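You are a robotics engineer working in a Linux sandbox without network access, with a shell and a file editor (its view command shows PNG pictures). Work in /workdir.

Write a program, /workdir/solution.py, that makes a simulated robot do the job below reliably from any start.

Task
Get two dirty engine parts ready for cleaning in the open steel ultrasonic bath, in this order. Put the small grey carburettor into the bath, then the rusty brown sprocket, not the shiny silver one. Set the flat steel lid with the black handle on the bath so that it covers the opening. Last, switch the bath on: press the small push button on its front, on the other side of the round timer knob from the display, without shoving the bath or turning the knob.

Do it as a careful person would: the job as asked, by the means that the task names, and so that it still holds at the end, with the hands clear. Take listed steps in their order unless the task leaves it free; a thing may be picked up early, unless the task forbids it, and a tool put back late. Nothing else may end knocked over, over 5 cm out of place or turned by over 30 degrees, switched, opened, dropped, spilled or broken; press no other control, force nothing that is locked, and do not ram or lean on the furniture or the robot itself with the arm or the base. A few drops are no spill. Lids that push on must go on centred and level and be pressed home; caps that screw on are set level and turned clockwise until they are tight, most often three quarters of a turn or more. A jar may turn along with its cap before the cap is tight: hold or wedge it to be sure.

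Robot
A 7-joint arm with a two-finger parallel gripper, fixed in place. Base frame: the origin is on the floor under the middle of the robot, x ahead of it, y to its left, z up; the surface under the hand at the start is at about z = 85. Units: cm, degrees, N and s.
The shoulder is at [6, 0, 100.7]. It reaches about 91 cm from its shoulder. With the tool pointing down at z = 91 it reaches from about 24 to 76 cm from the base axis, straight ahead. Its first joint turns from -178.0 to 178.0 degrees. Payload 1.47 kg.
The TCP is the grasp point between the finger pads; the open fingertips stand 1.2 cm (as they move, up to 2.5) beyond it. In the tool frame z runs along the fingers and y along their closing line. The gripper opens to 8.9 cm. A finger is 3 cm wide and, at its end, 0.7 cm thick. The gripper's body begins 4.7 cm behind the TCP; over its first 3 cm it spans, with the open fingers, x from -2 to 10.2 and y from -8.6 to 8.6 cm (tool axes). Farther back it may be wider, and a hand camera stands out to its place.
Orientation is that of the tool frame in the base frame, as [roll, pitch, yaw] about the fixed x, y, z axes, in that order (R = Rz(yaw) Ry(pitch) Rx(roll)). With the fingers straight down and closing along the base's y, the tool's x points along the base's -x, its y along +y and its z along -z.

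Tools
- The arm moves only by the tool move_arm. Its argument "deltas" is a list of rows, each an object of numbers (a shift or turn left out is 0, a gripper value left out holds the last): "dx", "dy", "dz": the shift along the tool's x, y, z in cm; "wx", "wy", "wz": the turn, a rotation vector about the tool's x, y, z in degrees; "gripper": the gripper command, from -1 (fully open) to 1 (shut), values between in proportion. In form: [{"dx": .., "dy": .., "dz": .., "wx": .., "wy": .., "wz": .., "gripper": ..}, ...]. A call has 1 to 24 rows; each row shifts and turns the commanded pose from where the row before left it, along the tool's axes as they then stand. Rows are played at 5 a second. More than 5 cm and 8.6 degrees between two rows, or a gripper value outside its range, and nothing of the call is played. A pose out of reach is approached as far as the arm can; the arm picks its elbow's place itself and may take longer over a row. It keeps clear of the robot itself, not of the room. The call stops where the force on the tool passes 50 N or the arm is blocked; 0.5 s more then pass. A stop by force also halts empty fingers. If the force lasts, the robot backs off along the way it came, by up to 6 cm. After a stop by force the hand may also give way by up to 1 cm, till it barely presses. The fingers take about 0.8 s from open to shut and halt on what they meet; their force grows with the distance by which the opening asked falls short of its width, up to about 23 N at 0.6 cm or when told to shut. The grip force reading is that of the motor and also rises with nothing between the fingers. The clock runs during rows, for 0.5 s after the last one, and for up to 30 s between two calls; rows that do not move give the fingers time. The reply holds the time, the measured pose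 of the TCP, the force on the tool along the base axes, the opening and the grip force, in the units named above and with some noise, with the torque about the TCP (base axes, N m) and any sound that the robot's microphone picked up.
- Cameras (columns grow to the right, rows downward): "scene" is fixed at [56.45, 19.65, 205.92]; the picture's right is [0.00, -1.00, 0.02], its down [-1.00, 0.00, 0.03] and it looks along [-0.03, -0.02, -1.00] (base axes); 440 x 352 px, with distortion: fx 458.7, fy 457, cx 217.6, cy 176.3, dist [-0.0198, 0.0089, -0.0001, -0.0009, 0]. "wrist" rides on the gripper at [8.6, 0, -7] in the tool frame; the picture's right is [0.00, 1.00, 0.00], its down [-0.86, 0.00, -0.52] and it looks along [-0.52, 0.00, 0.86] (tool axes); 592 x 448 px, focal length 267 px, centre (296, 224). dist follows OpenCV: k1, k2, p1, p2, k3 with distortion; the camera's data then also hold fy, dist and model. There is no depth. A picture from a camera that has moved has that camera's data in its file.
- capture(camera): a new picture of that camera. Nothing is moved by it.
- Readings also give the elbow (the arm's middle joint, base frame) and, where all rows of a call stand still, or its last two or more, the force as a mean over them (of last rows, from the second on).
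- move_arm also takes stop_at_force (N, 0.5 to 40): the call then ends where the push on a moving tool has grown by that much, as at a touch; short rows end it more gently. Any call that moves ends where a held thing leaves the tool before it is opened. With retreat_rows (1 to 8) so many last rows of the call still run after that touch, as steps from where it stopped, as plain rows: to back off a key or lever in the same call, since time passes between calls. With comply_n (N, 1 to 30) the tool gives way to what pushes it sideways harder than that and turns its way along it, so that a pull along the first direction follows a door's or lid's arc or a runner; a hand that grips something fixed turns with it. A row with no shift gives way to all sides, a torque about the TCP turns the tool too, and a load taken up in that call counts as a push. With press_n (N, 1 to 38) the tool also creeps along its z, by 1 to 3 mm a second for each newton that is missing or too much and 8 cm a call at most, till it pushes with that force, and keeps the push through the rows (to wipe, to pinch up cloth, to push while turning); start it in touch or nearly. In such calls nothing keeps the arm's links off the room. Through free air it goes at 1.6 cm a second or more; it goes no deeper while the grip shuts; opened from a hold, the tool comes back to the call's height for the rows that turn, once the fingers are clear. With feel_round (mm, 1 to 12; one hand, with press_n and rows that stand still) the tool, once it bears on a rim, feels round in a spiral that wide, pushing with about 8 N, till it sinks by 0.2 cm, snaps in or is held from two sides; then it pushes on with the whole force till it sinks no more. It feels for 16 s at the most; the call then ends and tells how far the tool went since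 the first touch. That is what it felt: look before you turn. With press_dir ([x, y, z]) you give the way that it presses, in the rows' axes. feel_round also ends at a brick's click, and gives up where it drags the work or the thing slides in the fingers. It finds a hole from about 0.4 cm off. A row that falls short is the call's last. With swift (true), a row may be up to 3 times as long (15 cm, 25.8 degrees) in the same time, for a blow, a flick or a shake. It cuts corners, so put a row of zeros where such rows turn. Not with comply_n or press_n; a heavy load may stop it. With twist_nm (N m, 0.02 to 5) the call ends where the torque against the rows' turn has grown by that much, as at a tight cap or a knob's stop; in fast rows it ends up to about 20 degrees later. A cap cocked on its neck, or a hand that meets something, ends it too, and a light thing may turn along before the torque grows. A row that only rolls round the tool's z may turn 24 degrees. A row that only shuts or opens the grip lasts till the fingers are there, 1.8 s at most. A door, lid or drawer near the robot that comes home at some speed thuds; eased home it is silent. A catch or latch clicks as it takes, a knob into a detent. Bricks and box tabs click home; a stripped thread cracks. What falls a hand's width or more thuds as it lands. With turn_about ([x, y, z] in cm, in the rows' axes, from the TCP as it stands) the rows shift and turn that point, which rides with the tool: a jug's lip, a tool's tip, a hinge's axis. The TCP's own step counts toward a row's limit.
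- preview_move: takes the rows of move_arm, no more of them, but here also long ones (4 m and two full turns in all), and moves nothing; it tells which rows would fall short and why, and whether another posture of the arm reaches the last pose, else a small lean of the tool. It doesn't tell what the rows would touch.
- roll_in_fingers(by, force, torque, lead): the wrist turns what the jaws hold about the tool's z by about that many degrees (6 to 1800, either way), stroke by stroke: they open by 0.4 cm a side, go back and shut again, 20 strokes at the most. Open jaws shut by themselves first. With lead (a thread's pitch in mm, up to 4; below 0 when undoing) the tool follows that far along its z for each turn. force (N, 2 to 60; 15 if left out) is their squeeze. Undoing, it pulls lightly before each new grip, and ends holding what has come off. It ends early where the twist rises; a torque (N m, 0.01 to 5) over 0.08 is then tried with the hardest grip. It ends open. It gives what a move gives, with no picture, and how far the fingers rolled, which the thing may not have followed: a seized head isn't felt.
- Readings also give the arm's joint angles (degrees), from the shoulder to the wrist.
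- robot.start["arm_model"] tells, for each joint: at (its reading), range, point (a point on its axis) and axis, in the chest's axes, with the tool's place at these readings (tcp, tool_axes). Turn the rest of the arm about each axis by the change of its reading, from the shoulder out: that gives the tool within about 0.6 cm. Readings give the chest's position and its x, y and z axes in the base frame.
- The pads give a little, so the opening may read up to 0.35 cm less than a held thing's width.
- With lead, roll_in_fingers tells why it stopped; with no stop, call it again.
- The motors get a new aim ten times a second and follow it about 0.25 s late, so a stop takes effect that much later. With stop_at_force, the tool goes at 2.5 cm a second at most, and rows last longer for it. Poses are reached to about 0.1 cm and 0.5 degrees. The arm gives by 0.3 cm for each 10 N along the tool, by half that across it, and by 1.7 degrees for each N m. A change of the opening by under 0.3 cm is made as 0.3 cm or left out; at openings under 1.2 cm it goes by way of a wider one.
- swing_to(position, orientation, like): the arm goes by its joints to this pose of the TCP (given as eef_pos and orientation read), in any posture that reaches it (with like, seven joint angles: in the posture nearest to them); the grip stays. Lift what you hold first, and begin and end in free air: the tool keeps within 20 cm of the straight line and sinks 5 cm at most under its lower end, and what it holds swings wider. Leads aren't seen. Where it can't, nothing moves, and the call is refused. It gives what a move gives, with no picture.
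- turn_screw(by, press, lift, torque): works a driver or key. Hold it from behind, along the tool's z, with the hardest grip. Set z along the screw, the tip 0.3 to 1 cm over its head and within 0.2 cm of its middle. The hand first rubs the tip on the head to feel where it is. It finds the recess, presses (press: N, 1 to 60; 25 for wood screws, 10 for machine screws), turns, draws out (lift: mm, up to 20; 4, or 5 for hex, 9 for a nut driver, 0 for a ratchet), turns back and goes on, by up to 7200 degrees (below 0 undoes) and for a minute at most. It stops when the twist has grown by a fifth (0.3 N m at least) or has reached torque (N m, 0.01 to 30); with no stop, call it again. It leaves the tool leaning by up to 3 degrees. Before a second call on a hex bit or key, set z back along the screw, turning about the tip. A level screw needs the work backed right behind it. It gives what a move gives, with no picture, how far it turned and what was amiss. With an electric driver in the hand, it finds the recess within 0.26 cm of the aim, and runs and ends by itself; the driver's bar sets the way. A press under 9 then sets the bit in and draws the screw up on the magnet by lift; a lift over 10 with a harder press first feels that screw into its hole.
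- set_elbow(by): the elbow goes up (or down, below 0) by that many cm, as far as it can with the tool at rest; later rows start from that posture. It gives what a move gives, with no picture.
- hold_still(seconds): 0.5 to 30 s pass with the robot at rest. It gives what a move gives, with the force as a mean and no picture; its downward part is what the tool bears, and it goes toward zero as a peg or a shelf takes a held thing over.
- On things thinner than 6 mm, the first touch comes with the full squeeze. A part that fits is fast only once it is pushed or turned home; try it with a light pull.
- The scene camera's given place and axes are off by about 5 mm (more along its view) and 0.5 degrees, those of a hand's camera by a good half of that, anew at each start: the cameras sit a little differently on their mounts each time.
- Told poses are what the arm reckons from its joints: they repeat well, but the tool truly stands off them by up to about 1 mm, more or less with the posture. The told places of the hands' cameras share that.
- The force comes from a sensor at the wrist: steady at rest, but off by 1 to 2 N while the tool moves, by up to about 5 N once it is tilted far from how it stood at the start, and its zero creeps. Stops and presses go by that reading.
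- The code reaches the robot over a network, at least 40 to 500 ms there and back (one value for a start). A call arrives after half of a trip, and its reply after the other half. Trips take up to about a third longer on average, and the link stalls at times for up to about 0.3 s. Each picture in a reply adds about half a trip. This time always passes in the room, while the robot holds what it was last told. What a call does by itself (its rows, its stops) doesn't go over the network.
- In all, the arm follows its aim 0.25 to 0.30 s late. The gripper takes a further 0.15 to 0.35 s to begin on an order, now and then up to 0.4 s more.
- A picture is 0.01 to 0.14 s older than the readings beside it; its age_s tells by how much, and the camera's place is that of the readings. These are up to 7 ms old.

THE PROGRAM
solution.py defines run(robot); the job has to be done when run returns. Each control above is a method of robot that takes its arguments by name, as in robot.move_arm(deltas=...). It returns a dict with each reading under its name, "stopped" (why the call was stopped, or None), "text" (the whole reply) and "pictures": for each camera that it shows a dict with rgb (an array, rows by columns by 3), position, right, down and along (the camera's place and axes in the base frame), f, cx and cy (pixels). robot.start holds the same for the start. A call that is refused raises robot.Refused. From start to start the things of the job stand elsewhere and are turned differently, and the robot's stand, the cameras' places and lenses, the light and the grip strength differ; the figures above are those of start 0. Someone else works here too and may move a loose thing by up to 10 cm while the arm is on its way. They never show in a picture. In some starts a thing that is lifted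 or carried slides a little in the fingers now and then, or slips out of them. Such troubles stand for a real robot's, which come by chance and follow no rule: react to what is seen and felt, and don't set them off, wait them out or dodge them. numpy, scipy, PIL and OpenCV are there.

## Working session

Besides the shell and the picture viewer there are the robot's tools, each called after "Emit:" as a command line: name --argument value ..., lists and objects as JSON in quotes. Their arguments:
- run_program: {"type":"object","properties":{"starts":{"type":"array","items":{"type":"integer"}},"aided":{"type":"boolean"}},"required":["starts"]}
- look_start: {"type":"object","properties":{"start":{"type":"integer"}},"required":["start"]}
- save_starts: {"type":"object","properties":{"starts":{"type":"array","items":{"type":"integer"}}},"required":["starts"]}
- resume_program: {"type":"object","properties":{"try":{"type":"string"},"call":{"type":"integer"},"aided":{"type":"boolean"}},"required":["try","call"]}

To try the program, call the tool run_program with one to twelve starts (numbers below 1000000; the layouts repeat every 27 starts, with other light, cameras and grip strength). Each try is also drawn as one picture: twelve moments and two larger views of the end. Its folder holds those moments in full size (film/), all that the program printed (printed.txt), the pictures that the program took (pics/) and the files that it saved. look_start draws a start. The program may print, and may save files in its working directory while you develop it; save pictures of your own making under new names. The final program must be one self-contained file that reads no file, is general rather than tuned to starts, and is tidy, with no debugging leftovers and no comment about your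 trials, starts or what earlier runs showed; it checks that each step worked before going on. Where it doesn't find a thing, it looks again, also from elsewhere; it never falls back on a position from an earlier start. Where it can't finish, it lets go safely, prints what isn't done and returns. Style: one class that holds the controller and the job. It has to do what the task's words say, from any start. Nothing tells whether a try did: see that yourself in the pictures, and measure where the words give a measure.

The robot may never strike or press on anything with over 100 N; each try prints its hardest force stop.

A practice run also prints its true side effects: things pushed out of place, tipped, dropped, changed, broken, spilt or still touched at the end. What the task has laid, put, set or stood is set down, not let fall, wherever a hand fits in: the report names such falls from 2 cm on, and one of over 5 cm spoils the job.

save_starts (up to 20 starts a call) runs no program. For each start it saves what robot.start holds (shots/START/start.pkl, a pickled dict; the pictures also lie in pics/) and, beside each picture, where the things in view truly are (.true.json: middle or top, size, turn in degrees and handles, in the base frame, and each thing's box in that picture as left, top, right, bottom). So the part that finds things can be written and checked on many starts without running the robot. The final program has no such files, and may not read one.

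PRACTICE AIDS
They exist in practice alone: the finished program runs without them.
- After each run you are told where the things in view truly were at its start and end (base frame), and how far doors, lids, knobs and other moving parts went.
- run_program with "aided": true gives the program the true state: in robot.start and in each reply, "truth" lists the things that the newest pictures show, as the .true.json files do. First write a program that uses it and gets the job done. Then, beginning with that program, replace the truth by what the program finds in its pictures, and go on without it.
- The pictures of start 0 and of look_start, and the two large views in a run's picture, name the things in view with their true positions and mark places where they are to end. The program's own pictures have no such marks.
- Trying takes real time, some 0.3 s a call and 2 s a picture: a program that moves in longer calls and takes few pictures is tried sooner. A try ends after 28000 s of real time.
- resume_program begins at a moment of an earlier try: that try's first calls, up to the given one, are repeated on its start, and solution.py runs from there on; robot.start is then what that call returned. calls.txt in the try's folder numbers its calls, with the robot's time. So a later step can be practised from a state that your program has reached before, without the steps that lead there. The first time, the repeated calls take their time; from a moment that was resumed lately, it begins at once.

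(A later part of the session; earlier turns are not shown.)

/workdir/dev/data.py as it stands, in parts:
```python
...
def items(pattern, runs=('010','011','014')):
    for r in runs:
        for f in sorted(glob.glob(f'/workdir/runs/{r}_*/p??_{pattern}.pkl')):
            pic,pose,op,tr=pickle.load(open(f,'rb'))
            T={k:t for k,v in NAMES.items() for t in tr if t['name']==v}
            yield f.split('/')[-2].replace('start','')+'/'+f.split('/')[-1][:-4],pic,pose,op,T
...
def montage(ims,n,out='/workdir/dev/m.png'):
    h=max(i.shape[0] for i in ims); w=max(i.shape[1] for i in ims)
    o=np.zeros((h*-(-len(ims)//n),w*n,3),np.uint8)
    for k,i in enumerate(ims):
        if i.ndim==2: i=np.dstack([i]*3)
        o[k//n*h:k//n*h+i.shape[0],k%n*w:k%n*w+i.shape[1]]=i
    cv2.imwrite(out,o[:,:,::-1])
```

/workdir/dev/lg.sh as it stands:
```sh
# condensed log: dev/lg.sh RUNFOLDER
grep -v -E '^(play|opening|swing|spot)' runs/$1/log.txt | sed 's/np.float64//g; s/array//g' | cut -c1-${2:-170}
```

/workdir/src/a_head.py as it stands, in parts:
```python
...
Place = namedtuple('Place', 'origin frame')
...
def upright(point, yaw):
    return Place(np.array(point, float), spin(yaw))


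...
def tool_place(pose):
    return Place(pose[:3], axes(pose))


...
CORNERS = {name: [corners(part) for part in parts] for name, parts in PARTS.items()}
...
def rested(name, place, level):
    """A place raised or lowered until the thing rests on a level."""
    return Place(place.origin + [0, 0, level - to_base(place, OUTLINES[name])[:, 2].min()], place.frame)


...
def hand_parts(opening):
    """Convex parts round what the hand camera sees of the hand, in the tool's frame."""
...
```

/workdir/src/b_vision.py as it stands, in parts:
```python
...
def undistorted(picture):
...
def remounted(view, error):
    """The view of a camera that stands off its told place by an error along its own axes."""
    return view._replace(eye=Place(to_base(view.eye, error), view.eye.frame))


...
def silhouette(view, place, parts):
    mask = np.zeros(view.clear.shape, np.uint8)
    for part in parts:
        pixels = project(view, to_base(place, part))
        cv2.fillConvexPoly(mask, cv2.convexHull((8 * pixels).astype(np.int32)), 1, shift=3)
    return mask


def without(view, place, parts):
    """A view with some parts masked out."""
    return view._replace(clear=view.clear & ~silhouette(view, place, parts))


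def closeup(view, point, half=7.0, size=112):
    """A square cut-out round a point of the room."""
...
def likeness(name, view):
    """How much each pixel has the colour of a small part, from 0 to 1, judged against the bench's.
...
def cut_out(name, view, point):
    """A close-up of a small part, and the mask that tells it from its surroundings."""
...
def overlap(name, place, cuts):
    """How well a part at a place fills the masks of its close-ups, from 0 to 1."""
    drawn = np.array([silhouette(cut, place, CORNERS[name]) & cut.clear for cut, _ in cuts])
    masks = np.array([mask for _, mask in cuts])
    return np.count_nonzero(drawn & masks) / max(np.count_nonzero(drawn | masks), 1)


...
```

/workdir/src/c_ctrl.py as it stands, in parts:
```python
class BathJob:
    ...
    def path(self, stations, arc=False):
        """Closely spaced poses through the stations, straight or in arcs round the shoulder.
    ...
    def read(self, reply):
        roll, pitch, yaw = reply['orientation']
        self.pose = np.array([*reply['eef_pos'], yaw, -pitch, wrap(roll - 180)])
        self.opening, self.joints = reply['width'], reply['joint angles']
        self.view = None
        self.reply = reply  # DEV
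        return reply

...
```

Emit:
run_program --starts '[119,120,121,122,123,124,125,126,127,128,129,130]'

```text
start 119: the program ran to its end; ended at 183 s after 67 calls; force stops 0; side effects: none; picture: runs/031_start119/film.png
truly, at the start (base frame, cm): carburettor middle [62.8, 4.6, 89.3], turned 108.0 degrees; ultrasonic bath middle [82.2, 11.0, 94.0], turned -90.0 degrees; worn drive sprocket middle [47.7, 19.6, 85.3], turned 93.0 degrees; bath lid middle [60.9, 48.5, 86.6], turned 102.0 degrees
truly, at the end (base frame, cm): carburettor middle [68.7, 11.9, 89.3], turned 108.0 degrees; ultrasonic bath middle [82.2, 11.0, 94.0], turned -90.0 degrees; worn drive sprocket middle [47.7, 19.6, 85.3], turned 93.0 degrees; bath lid middle [60.9, 48.5, 86.6], turned 102.0 degrees; ultrasonic bath timer knob middle [72.6, 7.6, 88.2], turned to 0.0 degrees (shut 0.0, open 270.0)
truly, parts that move: ultrasonic bath timer knob turns from 0 (shut) to 270 (open) degrees: 0 at the start, 0 to 0 on the way, 0 at the end; ultrasonic bath power button slides from 0 (shut) to 2 (open) mm: -0 at the start, -0 to -0 on the way, -0 at the end
44.5 the carburettor is no longer where it was
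67.9 there is no way to grasp the carburettor
91.1 there is no way to grasp the carburettor
112.2 there is no way to grasp the carburettor
132.2 there is no way to grasp the carburettor
153.2 there is no way to grasp the carburettor
174.7 there is no way to grasp the carburettor
Not done, as there is no way to grasp the carburettor: put the carburettor into the bath; put the sprocket into the bath; set the lid on the bath; switch the bath on

start 120: the program ran to its end; ended at 209 s after 75 calls; force stops 0; side effects: none; picture: runs/031_start120/film.png
truly, at the start (base frame, cm): carburettor middle [45.3, -11.4, 89.3], turned 145.0 degrees; ultrasonic bath middle [62.4, -46.8, 94.0], turned -135.0 degrees; worn drive sprocket middle [34.4, -18.7, 85.3], turned -50.0 degrees; bath lid middle [72.7, -0.7, 86.6], turned 61.0 degrees; ultrasonic bath power button middle [49.3, -47.1, 87.6], slid to -0.0 (shut 0.0, open 0.2)
truly, at the end (base frame, cm): ultrasonic bath middle [62.4, -46.8, 94.0], turned -135.0 degrees; bath lid middle [62.3, -46.7, 104.6], turned 45.0 degrees; ultrasonic bath timer knob middle [53.2, -42.4, 88.2], turned to 0.0 degrees (shut 0.0, open 270.0); microfibre cloth middle [27.5, -54.3, 85.3], its own corners [[27.7, -37.9, 85.3], [11.5, -53.4, 85.3], [27.0, -69.8, 85.5], [43.2, -54.4, 85.4]], 100% lying open
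truly, parts that move: ultrasonic bath power button slides from 0 (shut) to 2 (open) mm: -0 at the start, -0 to -0 on the way, -0 at the end; ultrasonic bath timer knob turns from 0 (shut) to 270 (open) degrees: 0 at the start, 0 to 0 on the way, 0 at the end

start 121: the program ran to its end; ended at 281 s after 105 calls; force stops 0; side effects: none; picture: runs/031_start121/film.png
truly, at the start (base frame, cm): carburettor middle [36.1, 14.5, 89.3], turned -166.0 degrees; ultrasonic bath middle [77.2, 11.0, 94.0], turned -90.0 degrees; worn drive sprocket middle [45.9, 9.8, 85.3], turned 44.0 degrees; bath lid middle [45.5, 45.9, 86.6], turned 126.0 degrees
truly, at the end (base frame, cm): ultrasonic bath middle [77.2, 11.0, 94.0], turned -90.0 degrees; bath lid middle [77.2, 10.9, 104.6], turned 90.0 degrees; ultrasonic bath timer knob middle [67.6, 7.6, 88.2], turned to 0.0 degrees (shut 0.0, open 270.0); microfibre cloth middle [57.8, -19.0, 85.3], its own corners [[46.4, -7.2, 85.3], [45.9, -29.6, 85.3], [68.5, -30.3, 85.5], [69.0, -7.9, 85.4]], 100% lying open
truly, parts that move: ultrasonic bath timer knob turns from 0 (shut) to 270 (open) degrees: 0 at the start, 0 to 0 on the way, 0 at the end; ultrasonic bath power button slides from 0 (shut) to 2 (open) mm: -0 at the start, -0 to -0 on the way, -0 at the end
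31.7 the carburettor is no longer where it was
63.9 the carburettor slipped out of the fingers

start 122: the program ran to its end; ended at 678 s after 322 calls; force stops 0; side effects: none; picture: runs/031_start122/film.png
truly, at the start (base frame, cm): carburettor middle [51.1, 37.5, 89.3], turned -51.0 degrees; ultrasonic bath middle [63.2, 46.3, 94.0], turned -48.0 degrees; worn drive sprocket middle [40.2, 18.4, 85.3], turned 66.0 degrees; bath lid middle [28.6, 42.9, 86.6], turned -53.0 degrees
truly, at the end (base frame, cm): carburettor middle [51.1, 37.5, 89.3], turned -51.0 degrees; ultrasonic bath middle [63.2, 46.3, 94.0], turned -48.0 degrees; worn drive sprocket middle [40.2, 18.4, 85.3], turned 66.0 degrees; bath lid middle [28.6, 42.9, 86.6], turned -53.0 degrees; ultrasonic bath timer knob middle [58.3, 37.3, 88.2], turned to 0.0 degrees (shut 0.0, open 270.0); 17 mm socket middle [41.5, 60.6, 86.3], turned -116.0 degrees
truly, parts that move: ultrasonic bath timer knob turns from 0 (shut) to 270 (open) degrees: 0 at the start, 0 to 0 on the way, 0 at the end; ultrasonic bath power button slides from 0 (shut) to 2 (open) mm: -0 at the start, -0 to -0 on the way, -0 at the end
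106.5 the arm fell short of its aim
213.1 the arm fell short of its aim
310.4 the arm fell short of its aim
392.7 the arm fell short of its aim
485.2 the arm fell short of its aim
587.6 the arm fell short of its aim
675.5 the arm fell short of its aim
Not done, as the arm fell short of its aim: put the carburettor into the bath; put the sprocket into the bath; set the lid on the bath; switch the bath on

start 123: the program ran to its end; ended at 217 s after 89 calls; force stops 0; side effects: worn drive sprocket was let fall 4 cm into its place; picture: runs/031_start123/film.png
truly, at the start (base frame, cm): carburettor middle [56.5, -1.8, 89.3], turned -65.0 degrees; ultrasonic bath middle [82.2, 11.0, 94.0], turned -90.0 degrees; worn drive sprocket middle [42.1, 4.8, 85.3], turned -96.0 degrees; bath lid middle [58.8, 29.0, 86.6], turned 66.0 degrees
truly, at the end (base frame, cm): ultrasonic bath middle [82.2, 11.0, 94.0], turned -90.0 degrees; bath lid middle [82.2, 11.0, 104.6], turned 89.0 degrees; ultrasonic bath timer knob middle [72.6, 7.6, 88.2], turned to 0.0 degrees (shut 0.0, open 270.0); microfibre cloth middle [62.8, -19.0, 85.3], its own corners [[51.4, -7.2, 85.3], [50.9, -29.6, 85.3], [73.5, -30.3, 85.5], [74.0, -7.9, 85.4]], 100% lying open
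truly, parts that move: ultrasonic bath timer knob turns from 0 (shut) to 270 (open) degrees: 0 at the start, 0 to 0 on the way, 0 at the end; ultrasonic bath power button slides from 0 (shut) to 2 (open) mm: -0 at the start, -0 to -0 on the way, -0 at the end
79.9 the sprocket is no longer where it was

start 124: the program ran to its end; ended at 225 s after 86 calls; force stops 0; side effects: old sprocket was dropped, not set down; worn drive sprocket was let fall 15 cm into its place; picture: runs/031_start124/film.png
truly, at the start (base frame, cm): carburettor middle [64.5, -4.9, 89.3], turned -7.0 degrees; ultrasonic bath middle [82.2, 6.0, 94.0], turned -90.0 degrees; worn drive sprocket middle [49.6, -4.2, 85.3], turned 164.0 degrees; bath lid middle [53.6, 34.7, 86.6], turned -75.0 degrees
truly, at the end (base frame, cm): ultrasonic bath middle [82.2, 6.0, 94.0], turned -90.0 degrees; bath lid middle [82.2, 5.9, 104.6], turned -89.0 degrees; ultrasonic bath timer knob middle [72.6, 2.6, 88.2], turned to 0.0 degrees (shut 0.0, open 270.0); microfibre cloth middle [62.8, -24.0, 85.3], its own corners [[51.4, -12.2, 85.3], [50.9, -34.6, 85.3], [73.5, -35.3, 85.5], [74.0, -12.9, 85.4]], 100% lying open
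truly, parts that move: ultrasonic bath timer knob turns from 0 (shut) to 270 (open) degrees: 0 at the start, 0 to 0 on the way, 0 at the end; ultrasonic bath power button slides from 0 (shut) to 2 (open) mm: -0 at the start, -0 to -0 on the way, -0 at the end
98.9 the sprocket slipped out of the fingers
138.5 the sprocket slipped out of the fingers
The sprocket is in the bath, but it fell in and was not set down.

start 125: the program ran to its end; ended at 278 s after 106 calls; force stops 0; side effects: none; picture: runs/031_start125/film.png
truly, at the start (base frame, cm): carburettor middle [35.7, 24.3, 89.3], turned 101.0 degrees; ultrasonic bath middle [77.2, 11.0, 94.0], turned -90.0 degrees; worn drive sprocket middle [61.6, 7.9, 85.3], turned -53.0 degrees; bath lid middle [48.2, 48.8, 86.6], turned -16.0 degrees; ultrasonic bath power button middle [68.2, 1.5, 87.6], slid to -0.0 (shut 0.0, open 0.2)
truly, at the end (base frame, cm): ultrasonic bath middle [77.2, 11.0, 94.0], turned -90.0 degrees; bath lid middle [77.3, 11.1, 104.6], turned -89.0 degrees; ultrasonic bath timer knob middle [67.6, 7.6, 88.2], turned to 0.0 degrees (shut 0.0, open 270.0); microfibre cloth middle [57.8, -19.0, 85.3], its own corners [[46.4, -7.2, 85.3], [45.9, -29.6, 85.3], [68.5, -30.3, 85.5], [69.0, -7.9, 85.4]], 100% lying open
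truly, parts that move: ultrasonic bath power button slides from 0 (shut) to 2 (open) mm: -0 at the start, -0 to -0 on the way, -0 at the end; ultrasonic bath timer knob turns from 0 (shut) to 270 (open) degrees: 0 at the start, 0 to 0 on the way, 0 at the end; bottom left small parts cabinet drawer slides from 0 (shut) to 125 (open) mm: 0 at the start, 0 to 0 on the way, 0 at the end; top tool cabinet drawer slides from 0 (shut) to 375 (open) mm: 0 at the start, 0 to 0 on the way, 0 at the end; second tool cabinet drawer slides from 0 (shut) to 375 (open) mm: 0 at the start, 0 to 0 on the way, 0 at the end; third tool cabinet drawer slides from 0 (shut) to 375 (open) mm: 0 at the start, 0 to 0 on the way, 0 at the end

start 126: the program ran to its end; ended at 215 s after 76 calls; force stops 0; side effects: none; picture: runs/031_start126/film.png
truly, at the start (base frame, cm): carburettor middle [44.8, 18.8, 89.3], turned -141.0 degrees; ultrasonic bath middle [59.5, 50.1, 94.0], turned -46.0 degrees; worn drive sprocket middle [56.8, 27.3, 85.3], turned -62.0 degrees; bath lid middle [18.6, 51.0, 86.6], turned -74.0 degrees
truly, at the end (base frame, cm): ultrasonic bath middle [59.5, 50.1, 94.0], turned -46.0 degrees; bath lid middle [59.6, 50.1, 104.6], turned 133.0 degrees; ultrasonic bath timer knob middle [54.9, 41.0, 88.2], turned to 0.0 degrees (shut 0.0, open 270.0); microfibre cloth middle [68.4, 13.3, 85.3], its own corners [[52.1, 13.6, 85.3], [67.5, -2.6, 85.3], [84.0, 12.9, 85.5], [68.5, 29.1, 85.4]], 100% lying open
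truly, parts that move: ultrasonic bath timer knob turns from 0 (shut) to 270 (open) degrees: 0 at the start, 0 to 0 on the way, 0 at the end; ultrasonic bath power button slides from 0 (shut) to 2 (open) mm: -0 at the start, -0 to -0 on the way, -0 at the end

start 127: the program ran to its end; ended at 225 s after 85 calls; force stops 0; side effects: none; picture: runs/031_start127/film.png
truly, at the start (base frame, cm): carburettor middle [40.8, 27.7, 89.3], turned 67.0 degrees; ultrasonic bath middle [77.2, 11.0, 94.0], turned -90.0 degrees; worn drive sprocket middle [43.4, 13.9, 85.3], turned 76.0 degrees; bath lid middle [57.3, 34.9, 86.6], turned -90.0 degrees; ultrasonic bath power button middle [68.2, 1.5, 87.6], slid to -0.0 (shut 0.0, open 0.2); ultrasonic bath timer knob middle [67.6, 7.6, 88.2], turned to 0.0 degrees (shut 0.0, open 270.0); microfibre cloth middle [57.8, -19.0, 85.3], its own corners [[46.4, -7.2, 85.3], [45.9, -29.6, 85.3], [68.5, -30.3, 85.5], [69.0, -7.9, 85.4]], 100% lying open
truly, at the end (base frame, cm): ultrasonic bath middle [77.2, 11.0, 94.0], turned -90.0 degrees; bath lid middle [77.3, 11.0, 104.6], turned -90.0 degrees; ultrasonic bath timer knob middle [67.6, 7.6, 88.2], turned to 0.0 degrees (shut 0.0, open 270.0); microfibre cloth middle [57.8, -19.0, 85.3], its own corners [[46.4, -7.2, 85.3], [45.9, -29.6, 85.3], [68.5, -30.3, 85.5], [69.0, -7.9, 85.4]], 100% lying open
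truly, parts that move: ultrasonic bath power button slides from 0 (shut) to 2 (open) mm: -0 at the start, -0 to -0 on the way, -0 at the end; ultrasonic bath timer knob turns from 0 (shut) to 270 (open) degrees: 0 at the start, 0 to 0 on the way, 0 at the end
88.5 the sprocket is no longer where it was

start 128: the program ran to its end; ended at 295 s after 122 calls; force stops 0; side effects: none; picture: runs/031_start128/film.png
truly, at the start (base frame, cm): carburettor middle [35.6, 67.1, 89.3], turned -135.0 degrees; ultrasonic bath middle [53.9, 55.3, 94.0], turned -45.0 degrees; worn drive sprocket middle [36.5, 41.9, 85.3], turned 112.0 degrees; bath lid middle [14.0, 52.5, 86.6], turned 138.0 degrees; ultrasonic bath power button middle [54.2, 42.3, 87.6], slid to -0.0 (shut 0.0, open 0.2)
truly, at the end (base frame, cm): ultrasonic bath middle [53.9, 55.3, 94.0], turned -45.0 degrees; bath lid middle [54.0, 55.2, 104.6], turned -44.0 degrees; ultrasonic bath timer knob middle [49.4, 46.1, 88.2], turned to 0.0 degrees (shut 0.0, open 270.0); microfibre cloth middle [61.4, 20.4, 85.3], its own corners [[45.0, 20.6, 85.3], [60.4, 4.5, 85.3], [76.9, 20.0, 85.5], [61.5, 36.2, 85.4]], 100% lying open
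truly, parts that move: ultrasonic bath power button slides from 0 (shut) to 2 (open) mm: -0 at the start, -0 to -0 on the way, -0 at the end; ultrasonic bath timer knob turns from 0 (shut) to 270 (open) degrees: 0 at the start, 0 to 0 on the way, 0 at the end; third left small parts cabinet drawer slides from 0 (shut) to 125 (open) mm: 0 at the start, 0 to 0 on the way, 0 at the end; bottom left small parts cabinet drawer slides from 0 (shut) to 125 (open) mm: 0 at the start, 0 to 0 on the way, 0 at the end
56.9 the arm fell short of its aim
62.0 the arm fell short of its aim
94.3 the carburettor is no longer where it was

start 129: the program ran to its end; ended at 321 s after 123 calls; force stops 0; side effects: none; picture: runs/031_start129/film.png
truly, at the start (base frame, cm): carburettor middle [32.9, 29.8, 89.3], turned -158.0 degrees; ultrasonic bath middle [77.2, 16.0, 94.0], turned -90.0 degrees; worn drive sprocket middle [43.9, 26.3, 85.3], turned 55.0 degrees; bath lid middle [63.5, 39.0, 86.6], turned 0.0 degrees
truly, at the end (base frame, cm): ultrasonic bath middle [77.2, 16.0, 94.0], turned -90.0 degrees; bath lid middle [63.5, 39.0, 86.6], turned 0.0 degrees; ultrasonic bath timer knob middle [67.6, 12.6, 88.2], turned to 0.0 degrees (shut 0.0, open 270.0)
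truly, parts that move: ultrasonic bath timer knob turns from 0 (shut) to 270 (open) degrees: 0 at the start, 0 to 0 on the way, 0 at the end; ultrasonic bath power button slides from 0 (shut) to 2 (open) mm: -0 at the start, -0 to -0 on the way, -0 at the end
152.8 the lid is no longer where it was
179.0 the lid is no longer where it was
205.3 the lid is no longer where it was
232.0 the lid is no longer where it was
258.0 the lid is no longer where it was
284.9 the lid is no longer where it was
312.3 the lid is no longer where it was
Not done, as the lid is no longer where it was: set the lid on the bath; switch the bath on

start 130: the program ran to its end; ended at 538 s after 279 calls; force stops 0; side effects: none; picture: runs/031_start130/film.png
truly, at the start (base frame, cm): carburettor middle [41.0, -8.0, 89.3], turned 175.0 degrees; ultrasonic bath middle [65.9, -43.3, 94.0], turned -135.0 degrees; worn drive sprocket middle [52.9, -34.5, 85.3], turned 103.0 degrees; bath lid middle [78.5, -1.0, 86.6], turned 52.0 degrees; ultrasonic bath power button middle [52.8, -43.6, 87.6], slid to -0.0 (shut 0.0, open 0.2)
truly, at the end (base frame, cm): ultrasonic bath middle [65.9, -43.3, 94.0], turned -135.0 degrees; worn drive sprocket middle [44.8, -25.4, 85.3], turned 74.0 degrees; bath lid middle [78.5, -1.0, 86.6], turned 52.0 degrees; microfibre cloth middle [31.0, -50.8, 85.3], its own corners [[31.2, -34.4, 85.3], [15.0, -49.8, 85.3], [30.6, -66.3, 85.5], [46.7, -50.9, 85.4]], 100% lying open; ultrasonic bath timer knob middle [56.7, -38.8, 88.2], turned to 0.4 degrees (shut 0.0, open 270.0); sponge middle [45.9, -58.6, 86.6]
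truly, parts that move: ultrasonic bath power button slides from 0 (shut) to 2 (open) mm: -0 at the start, -0 to -0 on the way, -0 at the end; ultrasonic bath timer knob turns from 0 (shut) to 270 (open) degrees: 0 at the start, 0 to 0.4 on the way, 0.4 at the end; top tool cabinet drawer slides from 0 (shut) to 375 (open) mm: 0 at the start, 0 to 0 on the way, 0 at the end; second tool cabinet drawer slides from 0 (shut) to 375 (open) mm: 0 at the start, 0 to 0 on the way, 0 at the end; third tool cabinet drawer slides from 0 (shut) to 375 (open) mm: 0 at the start, 0 to 0 on the way, 0 at the end; bottom left small parts cabinet drawer slides from 0 (shut) to 125 (open) mm: 0 at the start, 0 to 0 on the way, 0 at the end
103.8 the sprocket slipped out of the fingers
178.3 the sprocket is not to be seen
249.2 the sprocket is not to be seen
320.6 the sprocket is not to be seen
392.5 the sprocket is not to be seen
460.1 the sprocket is not to be seen
531.2 the sprocket is not to be seen
Not done, as the sprocket is not to be seen: put the sprocket into the bath; set the lid on the bath; switch the bath on
```

```bash
cd /workdir
sh dev/lg.sh 031_start119 | head -32; echo ------; cut -c1-190 runs/031_start122/log.txt | sed 's/np.float64//g; s/array//g' | head -50
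```

```text
pic 1 look_from_find
bath 1.0 [-0.1   0.29 -0.32]
FOUND bath [82.2  10.95 85.  ] -90.37 0.0
tank carburettor []
pic 2 look_from_find
part carburettor 0.85 [62.72  4.59 88.85] 0.0
pic 3 look_from_measure_part
part carburettor 0.81 [62.7   4.5  88.85] 0.0
pic 4 look_from_measure_part
part carburettor 0.84 [62.7   4.58 88.85] 0.0
FOUND carburettor [62.7   4.58 88.85] 108.0 0.0
grasp carburettor Grasp(merit=(14.250884855359239), pose=([ 62.81,   4.17,  92.36, 104.64,  18.  ,   0.  ]), width=(2.797034740447998), opening=(4.697034740447998)) 14.25
pic 5 confirm_take
confirm carburettor 0.0
SETBACK the carburettor is no longer where it was
pic 6 look_from_check_bath
tank carburettor []
pic 7 look_from_find
pic 8 look_from_find
part carburettor 0.88 [70.09 12.83 88.43] 131.48
pic 9 look_from_measure_part
part carburettor 0.88 [70.89 11.63 88.43] 124.73
pic 10 look_from_measure_part
part carburettor 0.88 [70.7  11.89 88.91] 68.47
FOUND carburettor [70.7  11.89 88.91] -101.42 68.47
grasp carburettor None -inf
SETBACK there is no way to grasp the carburettor
pic 11 look_from_check_bath
tank carburettor []
pic 12 look_from_find
part carburettor 0.9 [70.79 12.39 89.22] 60.74
pic 13 look_from_measure_part
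------
spot bath [(0.81, [63.0, 45.5, 85.0]), (0.32, [74.0, 55.5, 85.0]), (0.27, [52.5, 62.0, 85.0]), (0.26, [52.0, 36.0, 85.0])]
spot lid [(0.86, [28.5, 42.5, 85.0]), (0.34, [36.0, 47.5, 85.0]), (0.34, [65.5, 48.0, 103.0]), (0.34, [21.5, 36.5, 85.0])]
spot carburettor [(0.54, [14.0, 10.5, 88.8]), (0.49, [55.5, 59.0, 88.8]), (0.48, [69.5, -17.5, 88.8]), (0.46, [69.5, 67.5, 88.8])]
spot sprocket [(0.88, [40.0, 18.0, 85.0]), (0.18, [81.0, -7.5, 85.0])]
swing [ 23.99  31.17 126.71  60.     0.     0.  ] [ 24.05  31.18 126.64  60.1   -0.1   -0.1 ] [61.3, -9.8, -1.0, 76.0, -0.3, 113.8, 0.0] None
play [ 58.14  41.62 117.51  38.6   20.     0.  ] -> [ 58.08  41.59 117.62  38.5   20.     0.4 ] [0.0, 0.4, 0.0] 8.88 [43. 30. -8. 48.  5. 82. -2.]   13.1
pic 1 look_from_find
spot bath [(0.82, [63.0, 46.5, 85.0]), (0.3, [73.5, 56.5, 85.0])]
bath 1.0 [ 0.2  -0.17 -0.12]
FOUND bath [63.15 46.39 85.  ] -47.58 0.0
tank carburettor []
play [ 50.63  53.19 108.53  50.    30.     0.  ] -> [ 50.71  53.15 108.48  50.1   30.    -0.2 ] [0.0, 0.4, 0.1] 8.88 [53. 21. -4. 82.  2. 47. -1.]   16.9
pic 2 look_from_find
spot carburettor [(0.87, [37.0, 83.0, 88.8]), (0.51, [70.5, 72.5, 88.8]), (0.38, [50.5, 54.0, 88.8]), (0.36, [57.0, 60.0, 88.8])]
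part carburettor 0.25 [58.57 61.95 88.85] 0.0
play [ 41.34  50.57 102.08  20.51  40.     0.  ] -> [ 41.31  50.6  102.03  20.5   40.    -0.1 ] [0.0, 0.7, 0.0] 8.88 [ 70.   8. -10. 110. -42.  36.  69.]   21.8
pic 3 look_from_find
spot carburettor [(0.61, [52.5, 37.5, 88.8]), (0.38, [55.5, 59.5, 88.8]), (0.26, [36.5, 66.5, 88.8]), (0.25, [49.0, 47.5, 88.8])]
play [ 40.39  40.43 104.52  49.62  20.     0.  ] -> [ 40.43  40.39 104.53  49.5   20.3   -0.1 ] [0.0, 0.5, 0.0] 8.88 [ 62.  -5. -12. 116.  -2.  48.   2.]   24.8
pic 4 look_from_find
spot carburettor [(0.65, [52.0, 37.5, 88.8]), (0.36, [37.5, 67.0, 88.8]), (0.28, [49.5, 46.0, 88.8]), (0.27, [38.5, 22.5, 88.8])]
play [ 49.36  34.97 104.52  38.89  20.     0.  ] -> [ 49.34  34.99 104.46  38.9   19.7    0.  ] [0.1, 0.3, -0.1] 8.88 [ 56.   0. -17. 110.   0.  50.  -0.]   27.0
pic 5 look_from_find
spot carburettor [(0.62, [52.0, 38.5, 88.8]), (0.33, [42.0, 21.0, 88.8]), (0.23, [62.5, 32.5, 88.8])]
part carburettor 0.72 [50.8  37.78 88.85] 0.0
play [ 51.28  34.47 105.37  79.93  20.     0.  ] -> [ 51.32  34.49 105.37  80.1   20.1   -0.2 ] [0.0, 0.3, -0.3] 8.88 [ 49.   7. -18. 100.  19.  61. -56.]   31.6
pic 6 look_from_measure_part
part carburettor 0.78 [50.91 37.52 88.85] 0.0
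play [ 47.9   38.51 105.37  -0.07  20.     0.  ] -> [ 47.89  38.51 105.46  -0.2   19.9    0.2 ] [-0.1, 0.4, -0.1] 8.88 [ 60.   7. -13. 100. -15.  61.  53.]   38.4
pic 7 look_from_measure_part
part carburettor 0.64 [50.95 37.6  88.85] 0.0
play [ 34.82  62.83 104.52  65.36  20.     0.  ] -> [ 34.8   62.85 104.46  65.2   19.7    0.  ] [0.3, 0.3, 0.0] 8.88 [64. 28.  3. 72. -2. 59.  1.]   46.2
pic 8 look_from_find
spot carburettor [(0.86, [34.0, 83.0, 88.8]), (0.82, [15.0, 75.0, 88.8]), (0.57, [6.0, 69.5, 88.8]), (0.36, [54.5, 61.5, 88.8])]
play [ 47.58  14.36 120.71  19.07  32.     0.  ] -> [ 47.7   14.33 120.64  19.3   32.1    0.1 ] [0.3, 0.8, 0.0] 8.88 [ 38. -30. -14. 117. -11.  60.   8.]   50.6
pic 9 look_from_clues
spot carburettor [(0.74, [25.5, 1.0, 88.8]), (0.57, [52.0, 36.5, 88.8]), (0.41, [88.0, -20.5, 88.8]), (0.33, [30.0, 39.5, 88.8])]
play [ 81.19 -18.8  103.55 -14.03  30.     0.  ] -> [ 81.09 -18.91 103.55 -14.2   29.7   -0.1 ] [0.2, 0.9, 0.3] 8.88 [  1.  45. -29.  56.  26.  54. -10.]   54.8
pic 10 look_from_find
spot carburettor [(0.38, [90.0, -23.0, 88.8]), (0.32, [73.5, -21.0, 88.8]), (0.22, [95.0, 0.0, 88.8])]
part carburettor 0.22 [ 89.45 -22.13  88.85] 0.0
play [ 69.65 -19.8  104.52 -17.27  20.     0.  ] -> [ 69.59 -19.76 104.47 -17.1   20.3    0.2 ] [0.2, 0.7, 0.4] 8.88 [  9.  25. -34.  82.  18.  57. -10.]   58.8
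pic 11 look_from_find
spot carburettor [(0.51, [70.5, -21.5, 88.8]), (0.33, [81.0, -11.0, 88.8]), (0.31, [88.0, -24.5, 88.8])]
part carburettor 0.73 [ 70.73 -20.53  88.44] 60.49
play [ 69.42 -21.93 105.83  21.58  10.     0.  ] -> [ 69.4  -21.93 105.82  21.7    9.8   -0.4 ] [0.2, 0.7, 0.1] 8.88 [-10.  40. -23.  49.  22.  86. -49.]   63.5
pic 12 look_from_measure_part
part carburettor 0.61 [ 69.55 -21.2   88.7 ] 76.96
play [ 77.01 -10.42 104.52  -8.34  20.     0.  ] -> [ 77.06 -10.49 104.53  -8.6   20.1    0.3 ] [0.1, 0.8, 0.0] 8.88 [ 10.  39. -31.  61.  23.  65. -10.]   69.2
pic 13 look_from_find
```

```bash
cd /tmp/mk; wc -l *; for m in 1 2 3 4 5; do echo mode $m; grep -E 'no way|no free|no room|SLACK|fell|met|short|on$|down\.' m$m.txt | cut -c1-170; done
```

```text
   27 m1.txt
   27 m2.txt
   27 m3.txt
    0 m4.txt
   81 total
mode 1
15 38s 165 |gc w5.2 p18 h5.7|x-6.8 y-0.9 p22 l7 c0.50/0.90 n8|no free way for the arm|gc w5.2 p18 h4.7|gc w5.2 p18 h3.7|gc w5.2 p18 h2.7|gc w5.2 p18 h1.7|gc w5.2 p18 h0.7
20 8s 54 |there is no way to grasp the carburettor|grasp the carburettor:
mode 2
0 4s 82 | and was not set down.|gs w6.1 p0 h0.5|x2.3 y2.9 p12 l0 c0.15/0.15 n11|fall-0.1|gl w0.9 p14 h1.1
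2 5s 79 | and was not set down.|gs w6.1 p0 h0.5|x0.8 y1.4 p14 l7 c0.10/-0.45 n11|fall0.2|gl w0.9 p20 h1.1
4 15s 76 | and was not set down.|gs w6.1 p0 h0.5|x-5.4 y1.4 p16 l14 c-0.00/0.37 n10|fall1.4|gl w0.9 p15 h1.1
5 15s 87 | and was not set down.|gs w6.1 p0 h0.5|x-4.6 y3.1 p22 l14 c0.07/0.15 n9|fall2.0|gl w0.9 p26 h1.0
6 14s 79 | and was not set down.|gs w6.1 p0 h0.5|x4.6 y3.1 p24 l-14 c0.15/0.14 n9|fall1.1|gl w0.9 p26 h1.0
8 4s 83 | and was not set down.|gs w6.1 p0 h0.5|x0.8 y2.9 p12 l0 c0.15/-0.19 n11|fall-0.1|gl w0.9 p14 h1.1
11 14s 78 | and was not set down.|gs w6.1 p0 h0.5|x-4.6 y3.1 p26 l14 c0.05/0.06 n9|fall1.7|gl w0.9 p28 h1.0
12 10s 80 | and was not set down.|gs w6.1 p0 h0.5|x3.0 y3.0 p20 l-7 c-0.21/-0.13 n10|fall-0.1|gl w0.9 p20 h1.1
13 20s 76 | and was not set down.|gs w6.1 p0 h0.5|x5.3 y2.9 p12 l-14 c0.11/0.15 n9|fall2.4|gl w0.9 p18 h1.1
15 18s 76 | and was not set down.|gs w6.1 p0 h0.5|x-5.3 y3.1 p26 l14 c0.13/0.14 n9|fall2.6|gl w0.9 p28 h1.0
16 11s 76 | and was not set down.|gs w6.1 p0 h0.5|x2.3 y-1.5 p15 l0 c0.27/0.68 n9|fall2.6|gl w0.9 p27 h1.0
18 6s 79 | and was not set down.|gs w6.1 p0 h0.5|x-3.8 y1.4 p15 l7 c0.10/0.29 n11|fall0.4|gl w0.9 p20 h1.1
19 20s 77 | and was not set down.|gs w6.1 p0 h0.5|x5.3 y2.9 p15 l-14 c0.02/0.14 n9|fall2.4|gl w0.9 p18 h1.1
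20 6s 81 | and was not set down.|gs w6.1 p0 h0.5|x-3.8 y1.4 p15 l14 c0.01/-0.18 n11|fall0.1|gl w0.9 p20 h1.1
22 28s 358 | and was not set down.|gs w6.1 p0 h0.5|x-2.3 y3.0 p18 l0 c0.14/-0.39 n11|the sprocket or the hand met the bath|x-2.3 y3.0 p18 l0 c0.11/-0.38 n11|gs w6.1 p0 h0
24 16s 75 | and was not set down.|gs w6.1 p0 h0.5|x0.8 y-1.4 p12 l14 c-0.04/0.57 n9|fall2.6|gl w0.9 p24 h1.0
25 13s 78 | and was not set down.|gs w6.1 p0 h0.5|x-5.4 y1.4 p16 l14 c0.27/0.64 n10|fall1.4|gl w0.9 p20 h1.1
26 6s 85 | and was not set down.|gs w6.1 p0 h0.5|x-4.6 y2.9 p18 l14 c0.11/-0.21 n11|fall-0.1|gl w0.9 p24 h1.0
mode 3
mode 4
mode 5grep: m5.txt: No such file or directory
```

```bash
cd /workdir; cat dev/show.py; python dev/show.py 3 $(ls runs/031_start119/pics/*wrist*.png | sed -n '5p;7p;8p;9p;10p') $(ls runs/031_start119/pics/*scene*.png | head -1); ls runs/031_start119/pics | head -30
```

```text
import sys,pickle,cv2,numpy as np
n=int(sys.argv[1]); ims=[]
for f in sys.argv[2:]:
    if f.endswith('.pkl'): im=pickle.load(open(f,'rb'))[0]['rgb'][:,:,::-1].copy()
    else: im=cv2.imread(f)
    o=np.zeros((448,592,3),np.uint8)
    if im.shape[0]>448 or im.shape[1]>592:
        k=min(448/im.shape[0],592/im.shape[1]); im=cv2.resize(im,None,fx=k,fy=k,interpolation=cv2.INTER_AREA)
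    o[:im.shape[0],:im.shape[1]]=im[:448,:592]
    cv2.putText(o,f.split('/')[-1][:-4],(5,20),0,0.6,(0,0,255),2); ims.append(o)
while len(ims)%n: ims.append(ims[0]*0)
cv2.imwrite('dev/m.png',np.vstack([np.hstack(ims[i:i+n]) for i in range(0,len(ims),n)]))
000_scene.json
000_scene.png
000_wrist.json
000_wrist.png
004_wrist.json
004_wrist.png
007_wrist.json
007_wrist.png
010_wrist.json
010_wrist.png
013_wrist.json
013_wrist.png
019_wrist.json
019_wrist.png
024_wrist.json
024_wrist.png
026_wrist.json
026_wrist.png
029_wrist.json
029_wrist.png
031_wrist.json
031_wrist.png
034_wrist.json
034_wrist.png
037_wrist.json
037_wrist.png
039_wrist.json
039_wrist.png
042_wrist.json
042_wrist.png
```

View /workdir/dev/m.png

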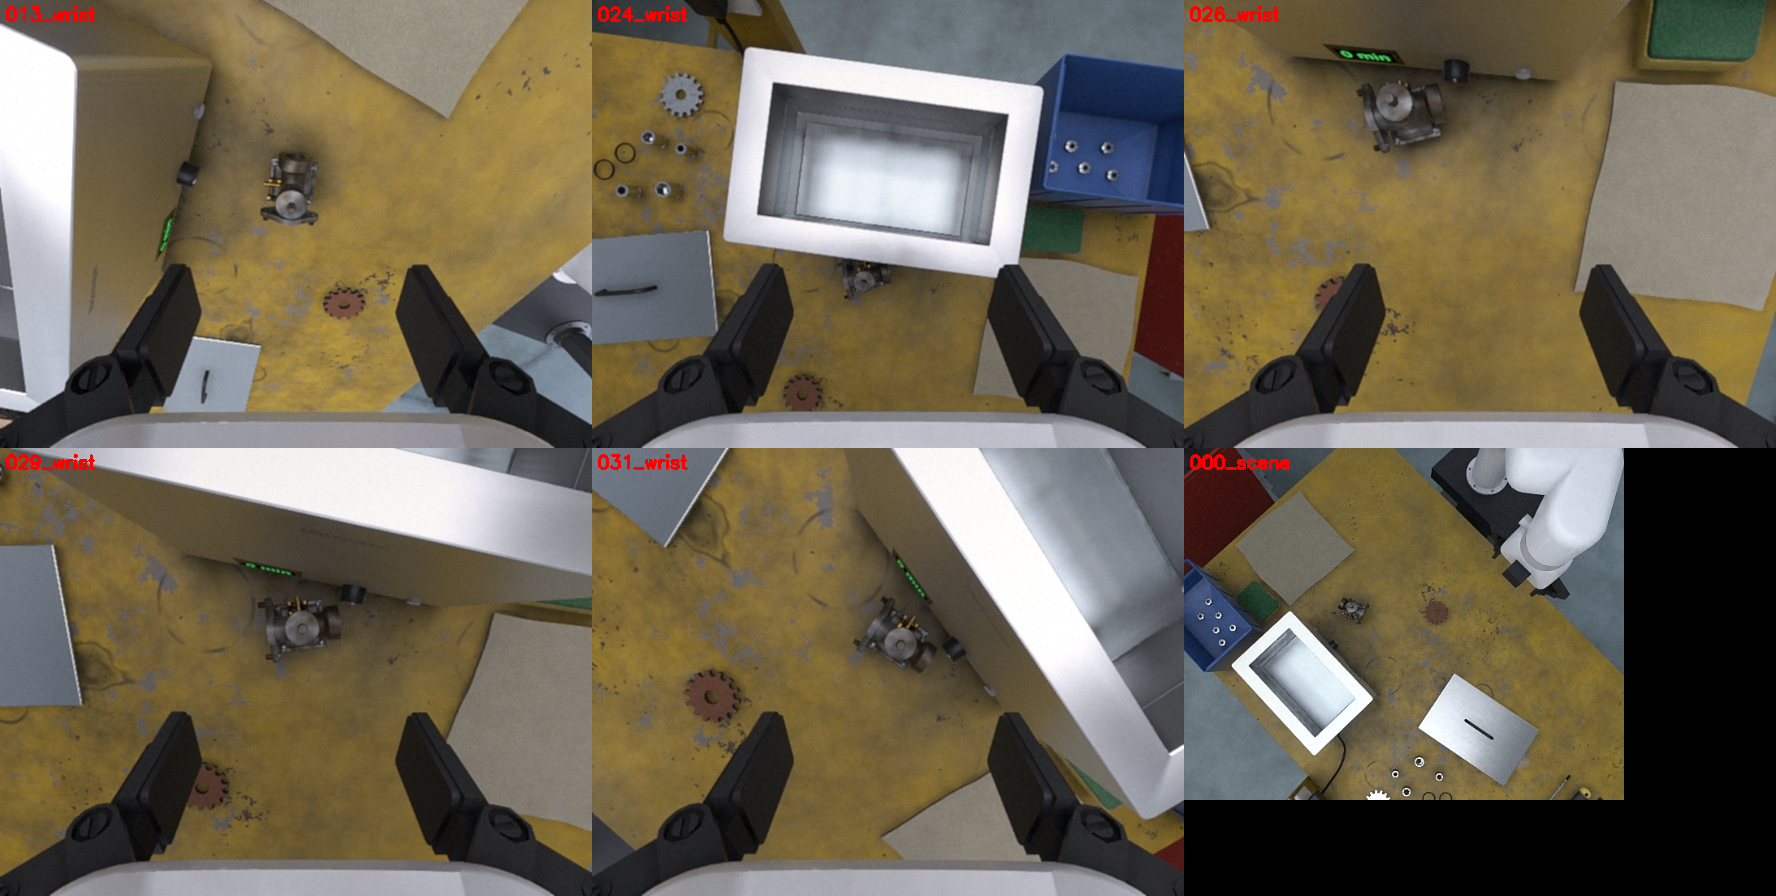

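```bash
cd /workdir; cat dev/lib.py dev/data.py; ls dev; ls runs/031_start122/*.pkl | head -12;  ls runs/031_start119/*.pkl | head -16
```

```text
import sys; sys.path.insert(0,'/workdir/dev')
from data import *
exec(open('/workdir/src/a_head.py').read()+open('/workdir/src/b_vision.py').read())
mounts=pickle.load(open('/workdir/dev/mounts.pkl','rb'))
def wview(tag,pic,pose,op):
    return without(remounted(undistorted(pic),mounts.get(tag.split('/')[0],np.zeros(3))),tool_place(pose),hand_parts(op))
def draw(cut,mask,place,name,k=1.5):
    im=cv2.resize(np.clip(cut.rgb*1.3,0,255).astype(np.uint8),None,fx=k,fy=k)
    for m,c in ((mask,(255,0,255)),(silhouette(cut,place,CORNERS[name]),(0,255,0))):
        cv2.drawContours(im,cv2.findContours(cv2.resize(m,None,fx=k,fy=k),cv2.RETR_LIST,cv2.CHAIN_APPROX_NONE)[0],-1,c,1)
    return im
import glob,pickle,numpy as np,cv2,json
NAMES = {'bath': 'ultrasonic bath', 'lid': 'bath lid', 'sprocket': 'worn drive sprocket', 'carburettor': 'carburettor'}
def items(pattern, runs=('010','011','014')):
    for r in runs:
        for f in sorted(glob.glob(f'/workdir/runs/{r}_*/p??_{pattern}.pkl')):
            pic,pose,op,tr=pickle.load(open(f,'rb'))
            T={k:t for k,v in NAMES.items() for t in tr if t['name']==v}
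            yield f.split('/')[-2].replace('start','')+'/'+f.split('/')[-1][:-4],pic,pose,op,T
def shots(cam='scene',rng=range(40)):
    for n in rng:
        s=pickle.load(open(f'/workdir/shots/{n}/start.pkl','rb'))
        T={}
        for c in ('scene','wrist'):
            for t in json.load(open(f'/workdir/shots/{n}/pics/000_{c}.true.json'))['things']:
                for k,v in NAMES.items():
                    if t['name']==v: T[k]=t
        yield n,s,s['pictures'][cam],T
def montage(ims,n,out='/workdir/dev/m.png'):
    h=max(i.shape[0] for i in ims); w=max(i.shape[1] for i in ims)
    o=np.zeros((h*-(-len(ims)//n),w*n,3),np.uint8)
    for k,i in enumerate(ims):
        if i.ndim==2: i=np.dstack([i]*3)
        o[k//n*h:k//n*h+i.shape[0],k%n*w:k%n*w+i.shape[1]]=i
    cv2.imwrite(out,o[:,:,::-1])
aided_v1.py
base.py
data.py
e1.py
e2.py
e3.py
e4.py
ed.py
geo.py
inhand.py
kin.py
lg.sh
lib.py
m.png
m1.png
m1.py
m2.png
m2.py
m3.py
mock.py
mont.py
mounts.pkl
resume.sh
show.py
sum.py
t1.py
t10.py
t11.py
t12.py
t13.py
t14.py
t15.py
t16.py
t17.py
t18.py
t2.py
t3.py
t4.py
t5.py
t6.py
t7.py
t8.py
t9.py
v.py
runs/031_start122/p01_look_from_find.pkl
runs/031_start122/p02_look_from_find.pkl
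runs/031_start122/p03_look_from_find.pkl
runs/031_start122/p04_look_from_find.pkl
runs/031_start122/p05_look_from_find.pkl
runs/031_start122/p06_look_from_measure_part.pkl
runs/031_start122/p07_look_from_measure_part.pkl
runs/031_start122/p08_look_from_find.pkl
runs/031_start122/p09_look_from_clues.pkl
runs/031_start122/p100_look_from_find.pkl
runs/031_start122/p101_look_from_clues.pkl
runs/031_start122/p102_look_from_find.pkl
runs/031_start119/p01_look_from_find.pkl
runs/031_start119/p02_look_from_find.pkl
runs/031_start119/p03_look_from_measure_part.pkl
runs/031_start119/p04_look_from_measure_part.pkl
runs/031_start119/p05_confirm_take.pkl
runs/031_start119/p06_look_from_check_bath.pkl
runs/031_start119/p07_look_from_find.pkl
runs/031_start119/p08_look_from_find.pkl
runs/031_start119/p09_look_from_measure_part.pkl
runs/031_start119/p10_look_from_measure_part.pkl
runs/031_start119/p11_look_from_check_bath.pkl
runs/031_start119/p12_look_from_find.pkl
runs/031_start119/p13_look_from_measure_part.pkl
runs/031_start119/p14_look_from_measure_part.pkl
runs/031_start119/p15_look_from_check_bath.pkl
runs/031_start119/p16_look_from_find.pkl
```

```bash
cd /workdir/dev; cat > w.py <<'E'
# workbench for unaided runs' pickles
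import sys,glob,pickle; sys.path.insert(0,'/workdir/dev')
from data import montage
exec(open('/workdir/src/a_head.py').read()+open('/workdir/src/b_vision.py').read())
def load(run,n):
    f=glob.glob(f'/workdir/runs/{run}/p{n:02d}_*.pkl')[0]
    pic,pose,op,st=pickle.load(open(f,'rb'))
    places={k:Place(*v) for k,v in st['places'].items()}
    v=without(remounted(undistorted(pic),st['mount']),tool_place(pose),hand_parts(op))
    return v,places,pose
def draw(cut,mask,place,name,k=2.5,gain=1.6):
    im=cv2.resize(np.clip(cut.rgb*gain,0,255).astype(np.uint8),None,fx=k,fy=k)
    im[cv2.resize(cut.clear,None,fx=k,fy=k)==0]//=2
    for m,c in ((mask,(255,0,255)),(silhouette(cut,place,CORNERS[name]),(0,255,0))):
        cv2.drawContours(im,cv2.findContours(cv2.resize(m,None,fx=k,fy=k),cv2.RETR_LIST,cv2.CHAIN_APPROX_NONE)[0],-1,c,1)
    return im
E
cat > t20.py <<'E'
from w import *
ims=[];ls=[]
for run,ns,tr in (('031_start119',(8,9,10),(68.7,11.9,108)),('031_start122',(5,6,7),(51.1,37.5,-51))):
    for n in ns:
        v,pl,_=load(run,n); v=without(v,pl['bath'],CORNERS['bath'])
        p=rested('carburettor',upright([*tr[:2],0],tr[2]),85)
        c,m=cut_out('carburettor',v,p.origin)
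        ims.append(draw(c,m,p,'carburettor'))
        ls.append(cv2.resize((closeup(v._replace(rgb=likeness('carburettor',v)),p.origin).rgb*255).astype(np.uint8),None,fx=2.5,fy=2.5))
        print(run,n,overlap('carburettor',p,[(c,m)]))
montage(ims+ls,6)
E
python t20.py
```

```text
031_start119 8 0.6366734832992502
031_start119 9 0.6555956678700361
031_start119 10 0.6676567656765676
031_start122 5 0.8066825775656324
031_start122 6 0.8391911410688493
031_start122 7 0.808837656099904
```

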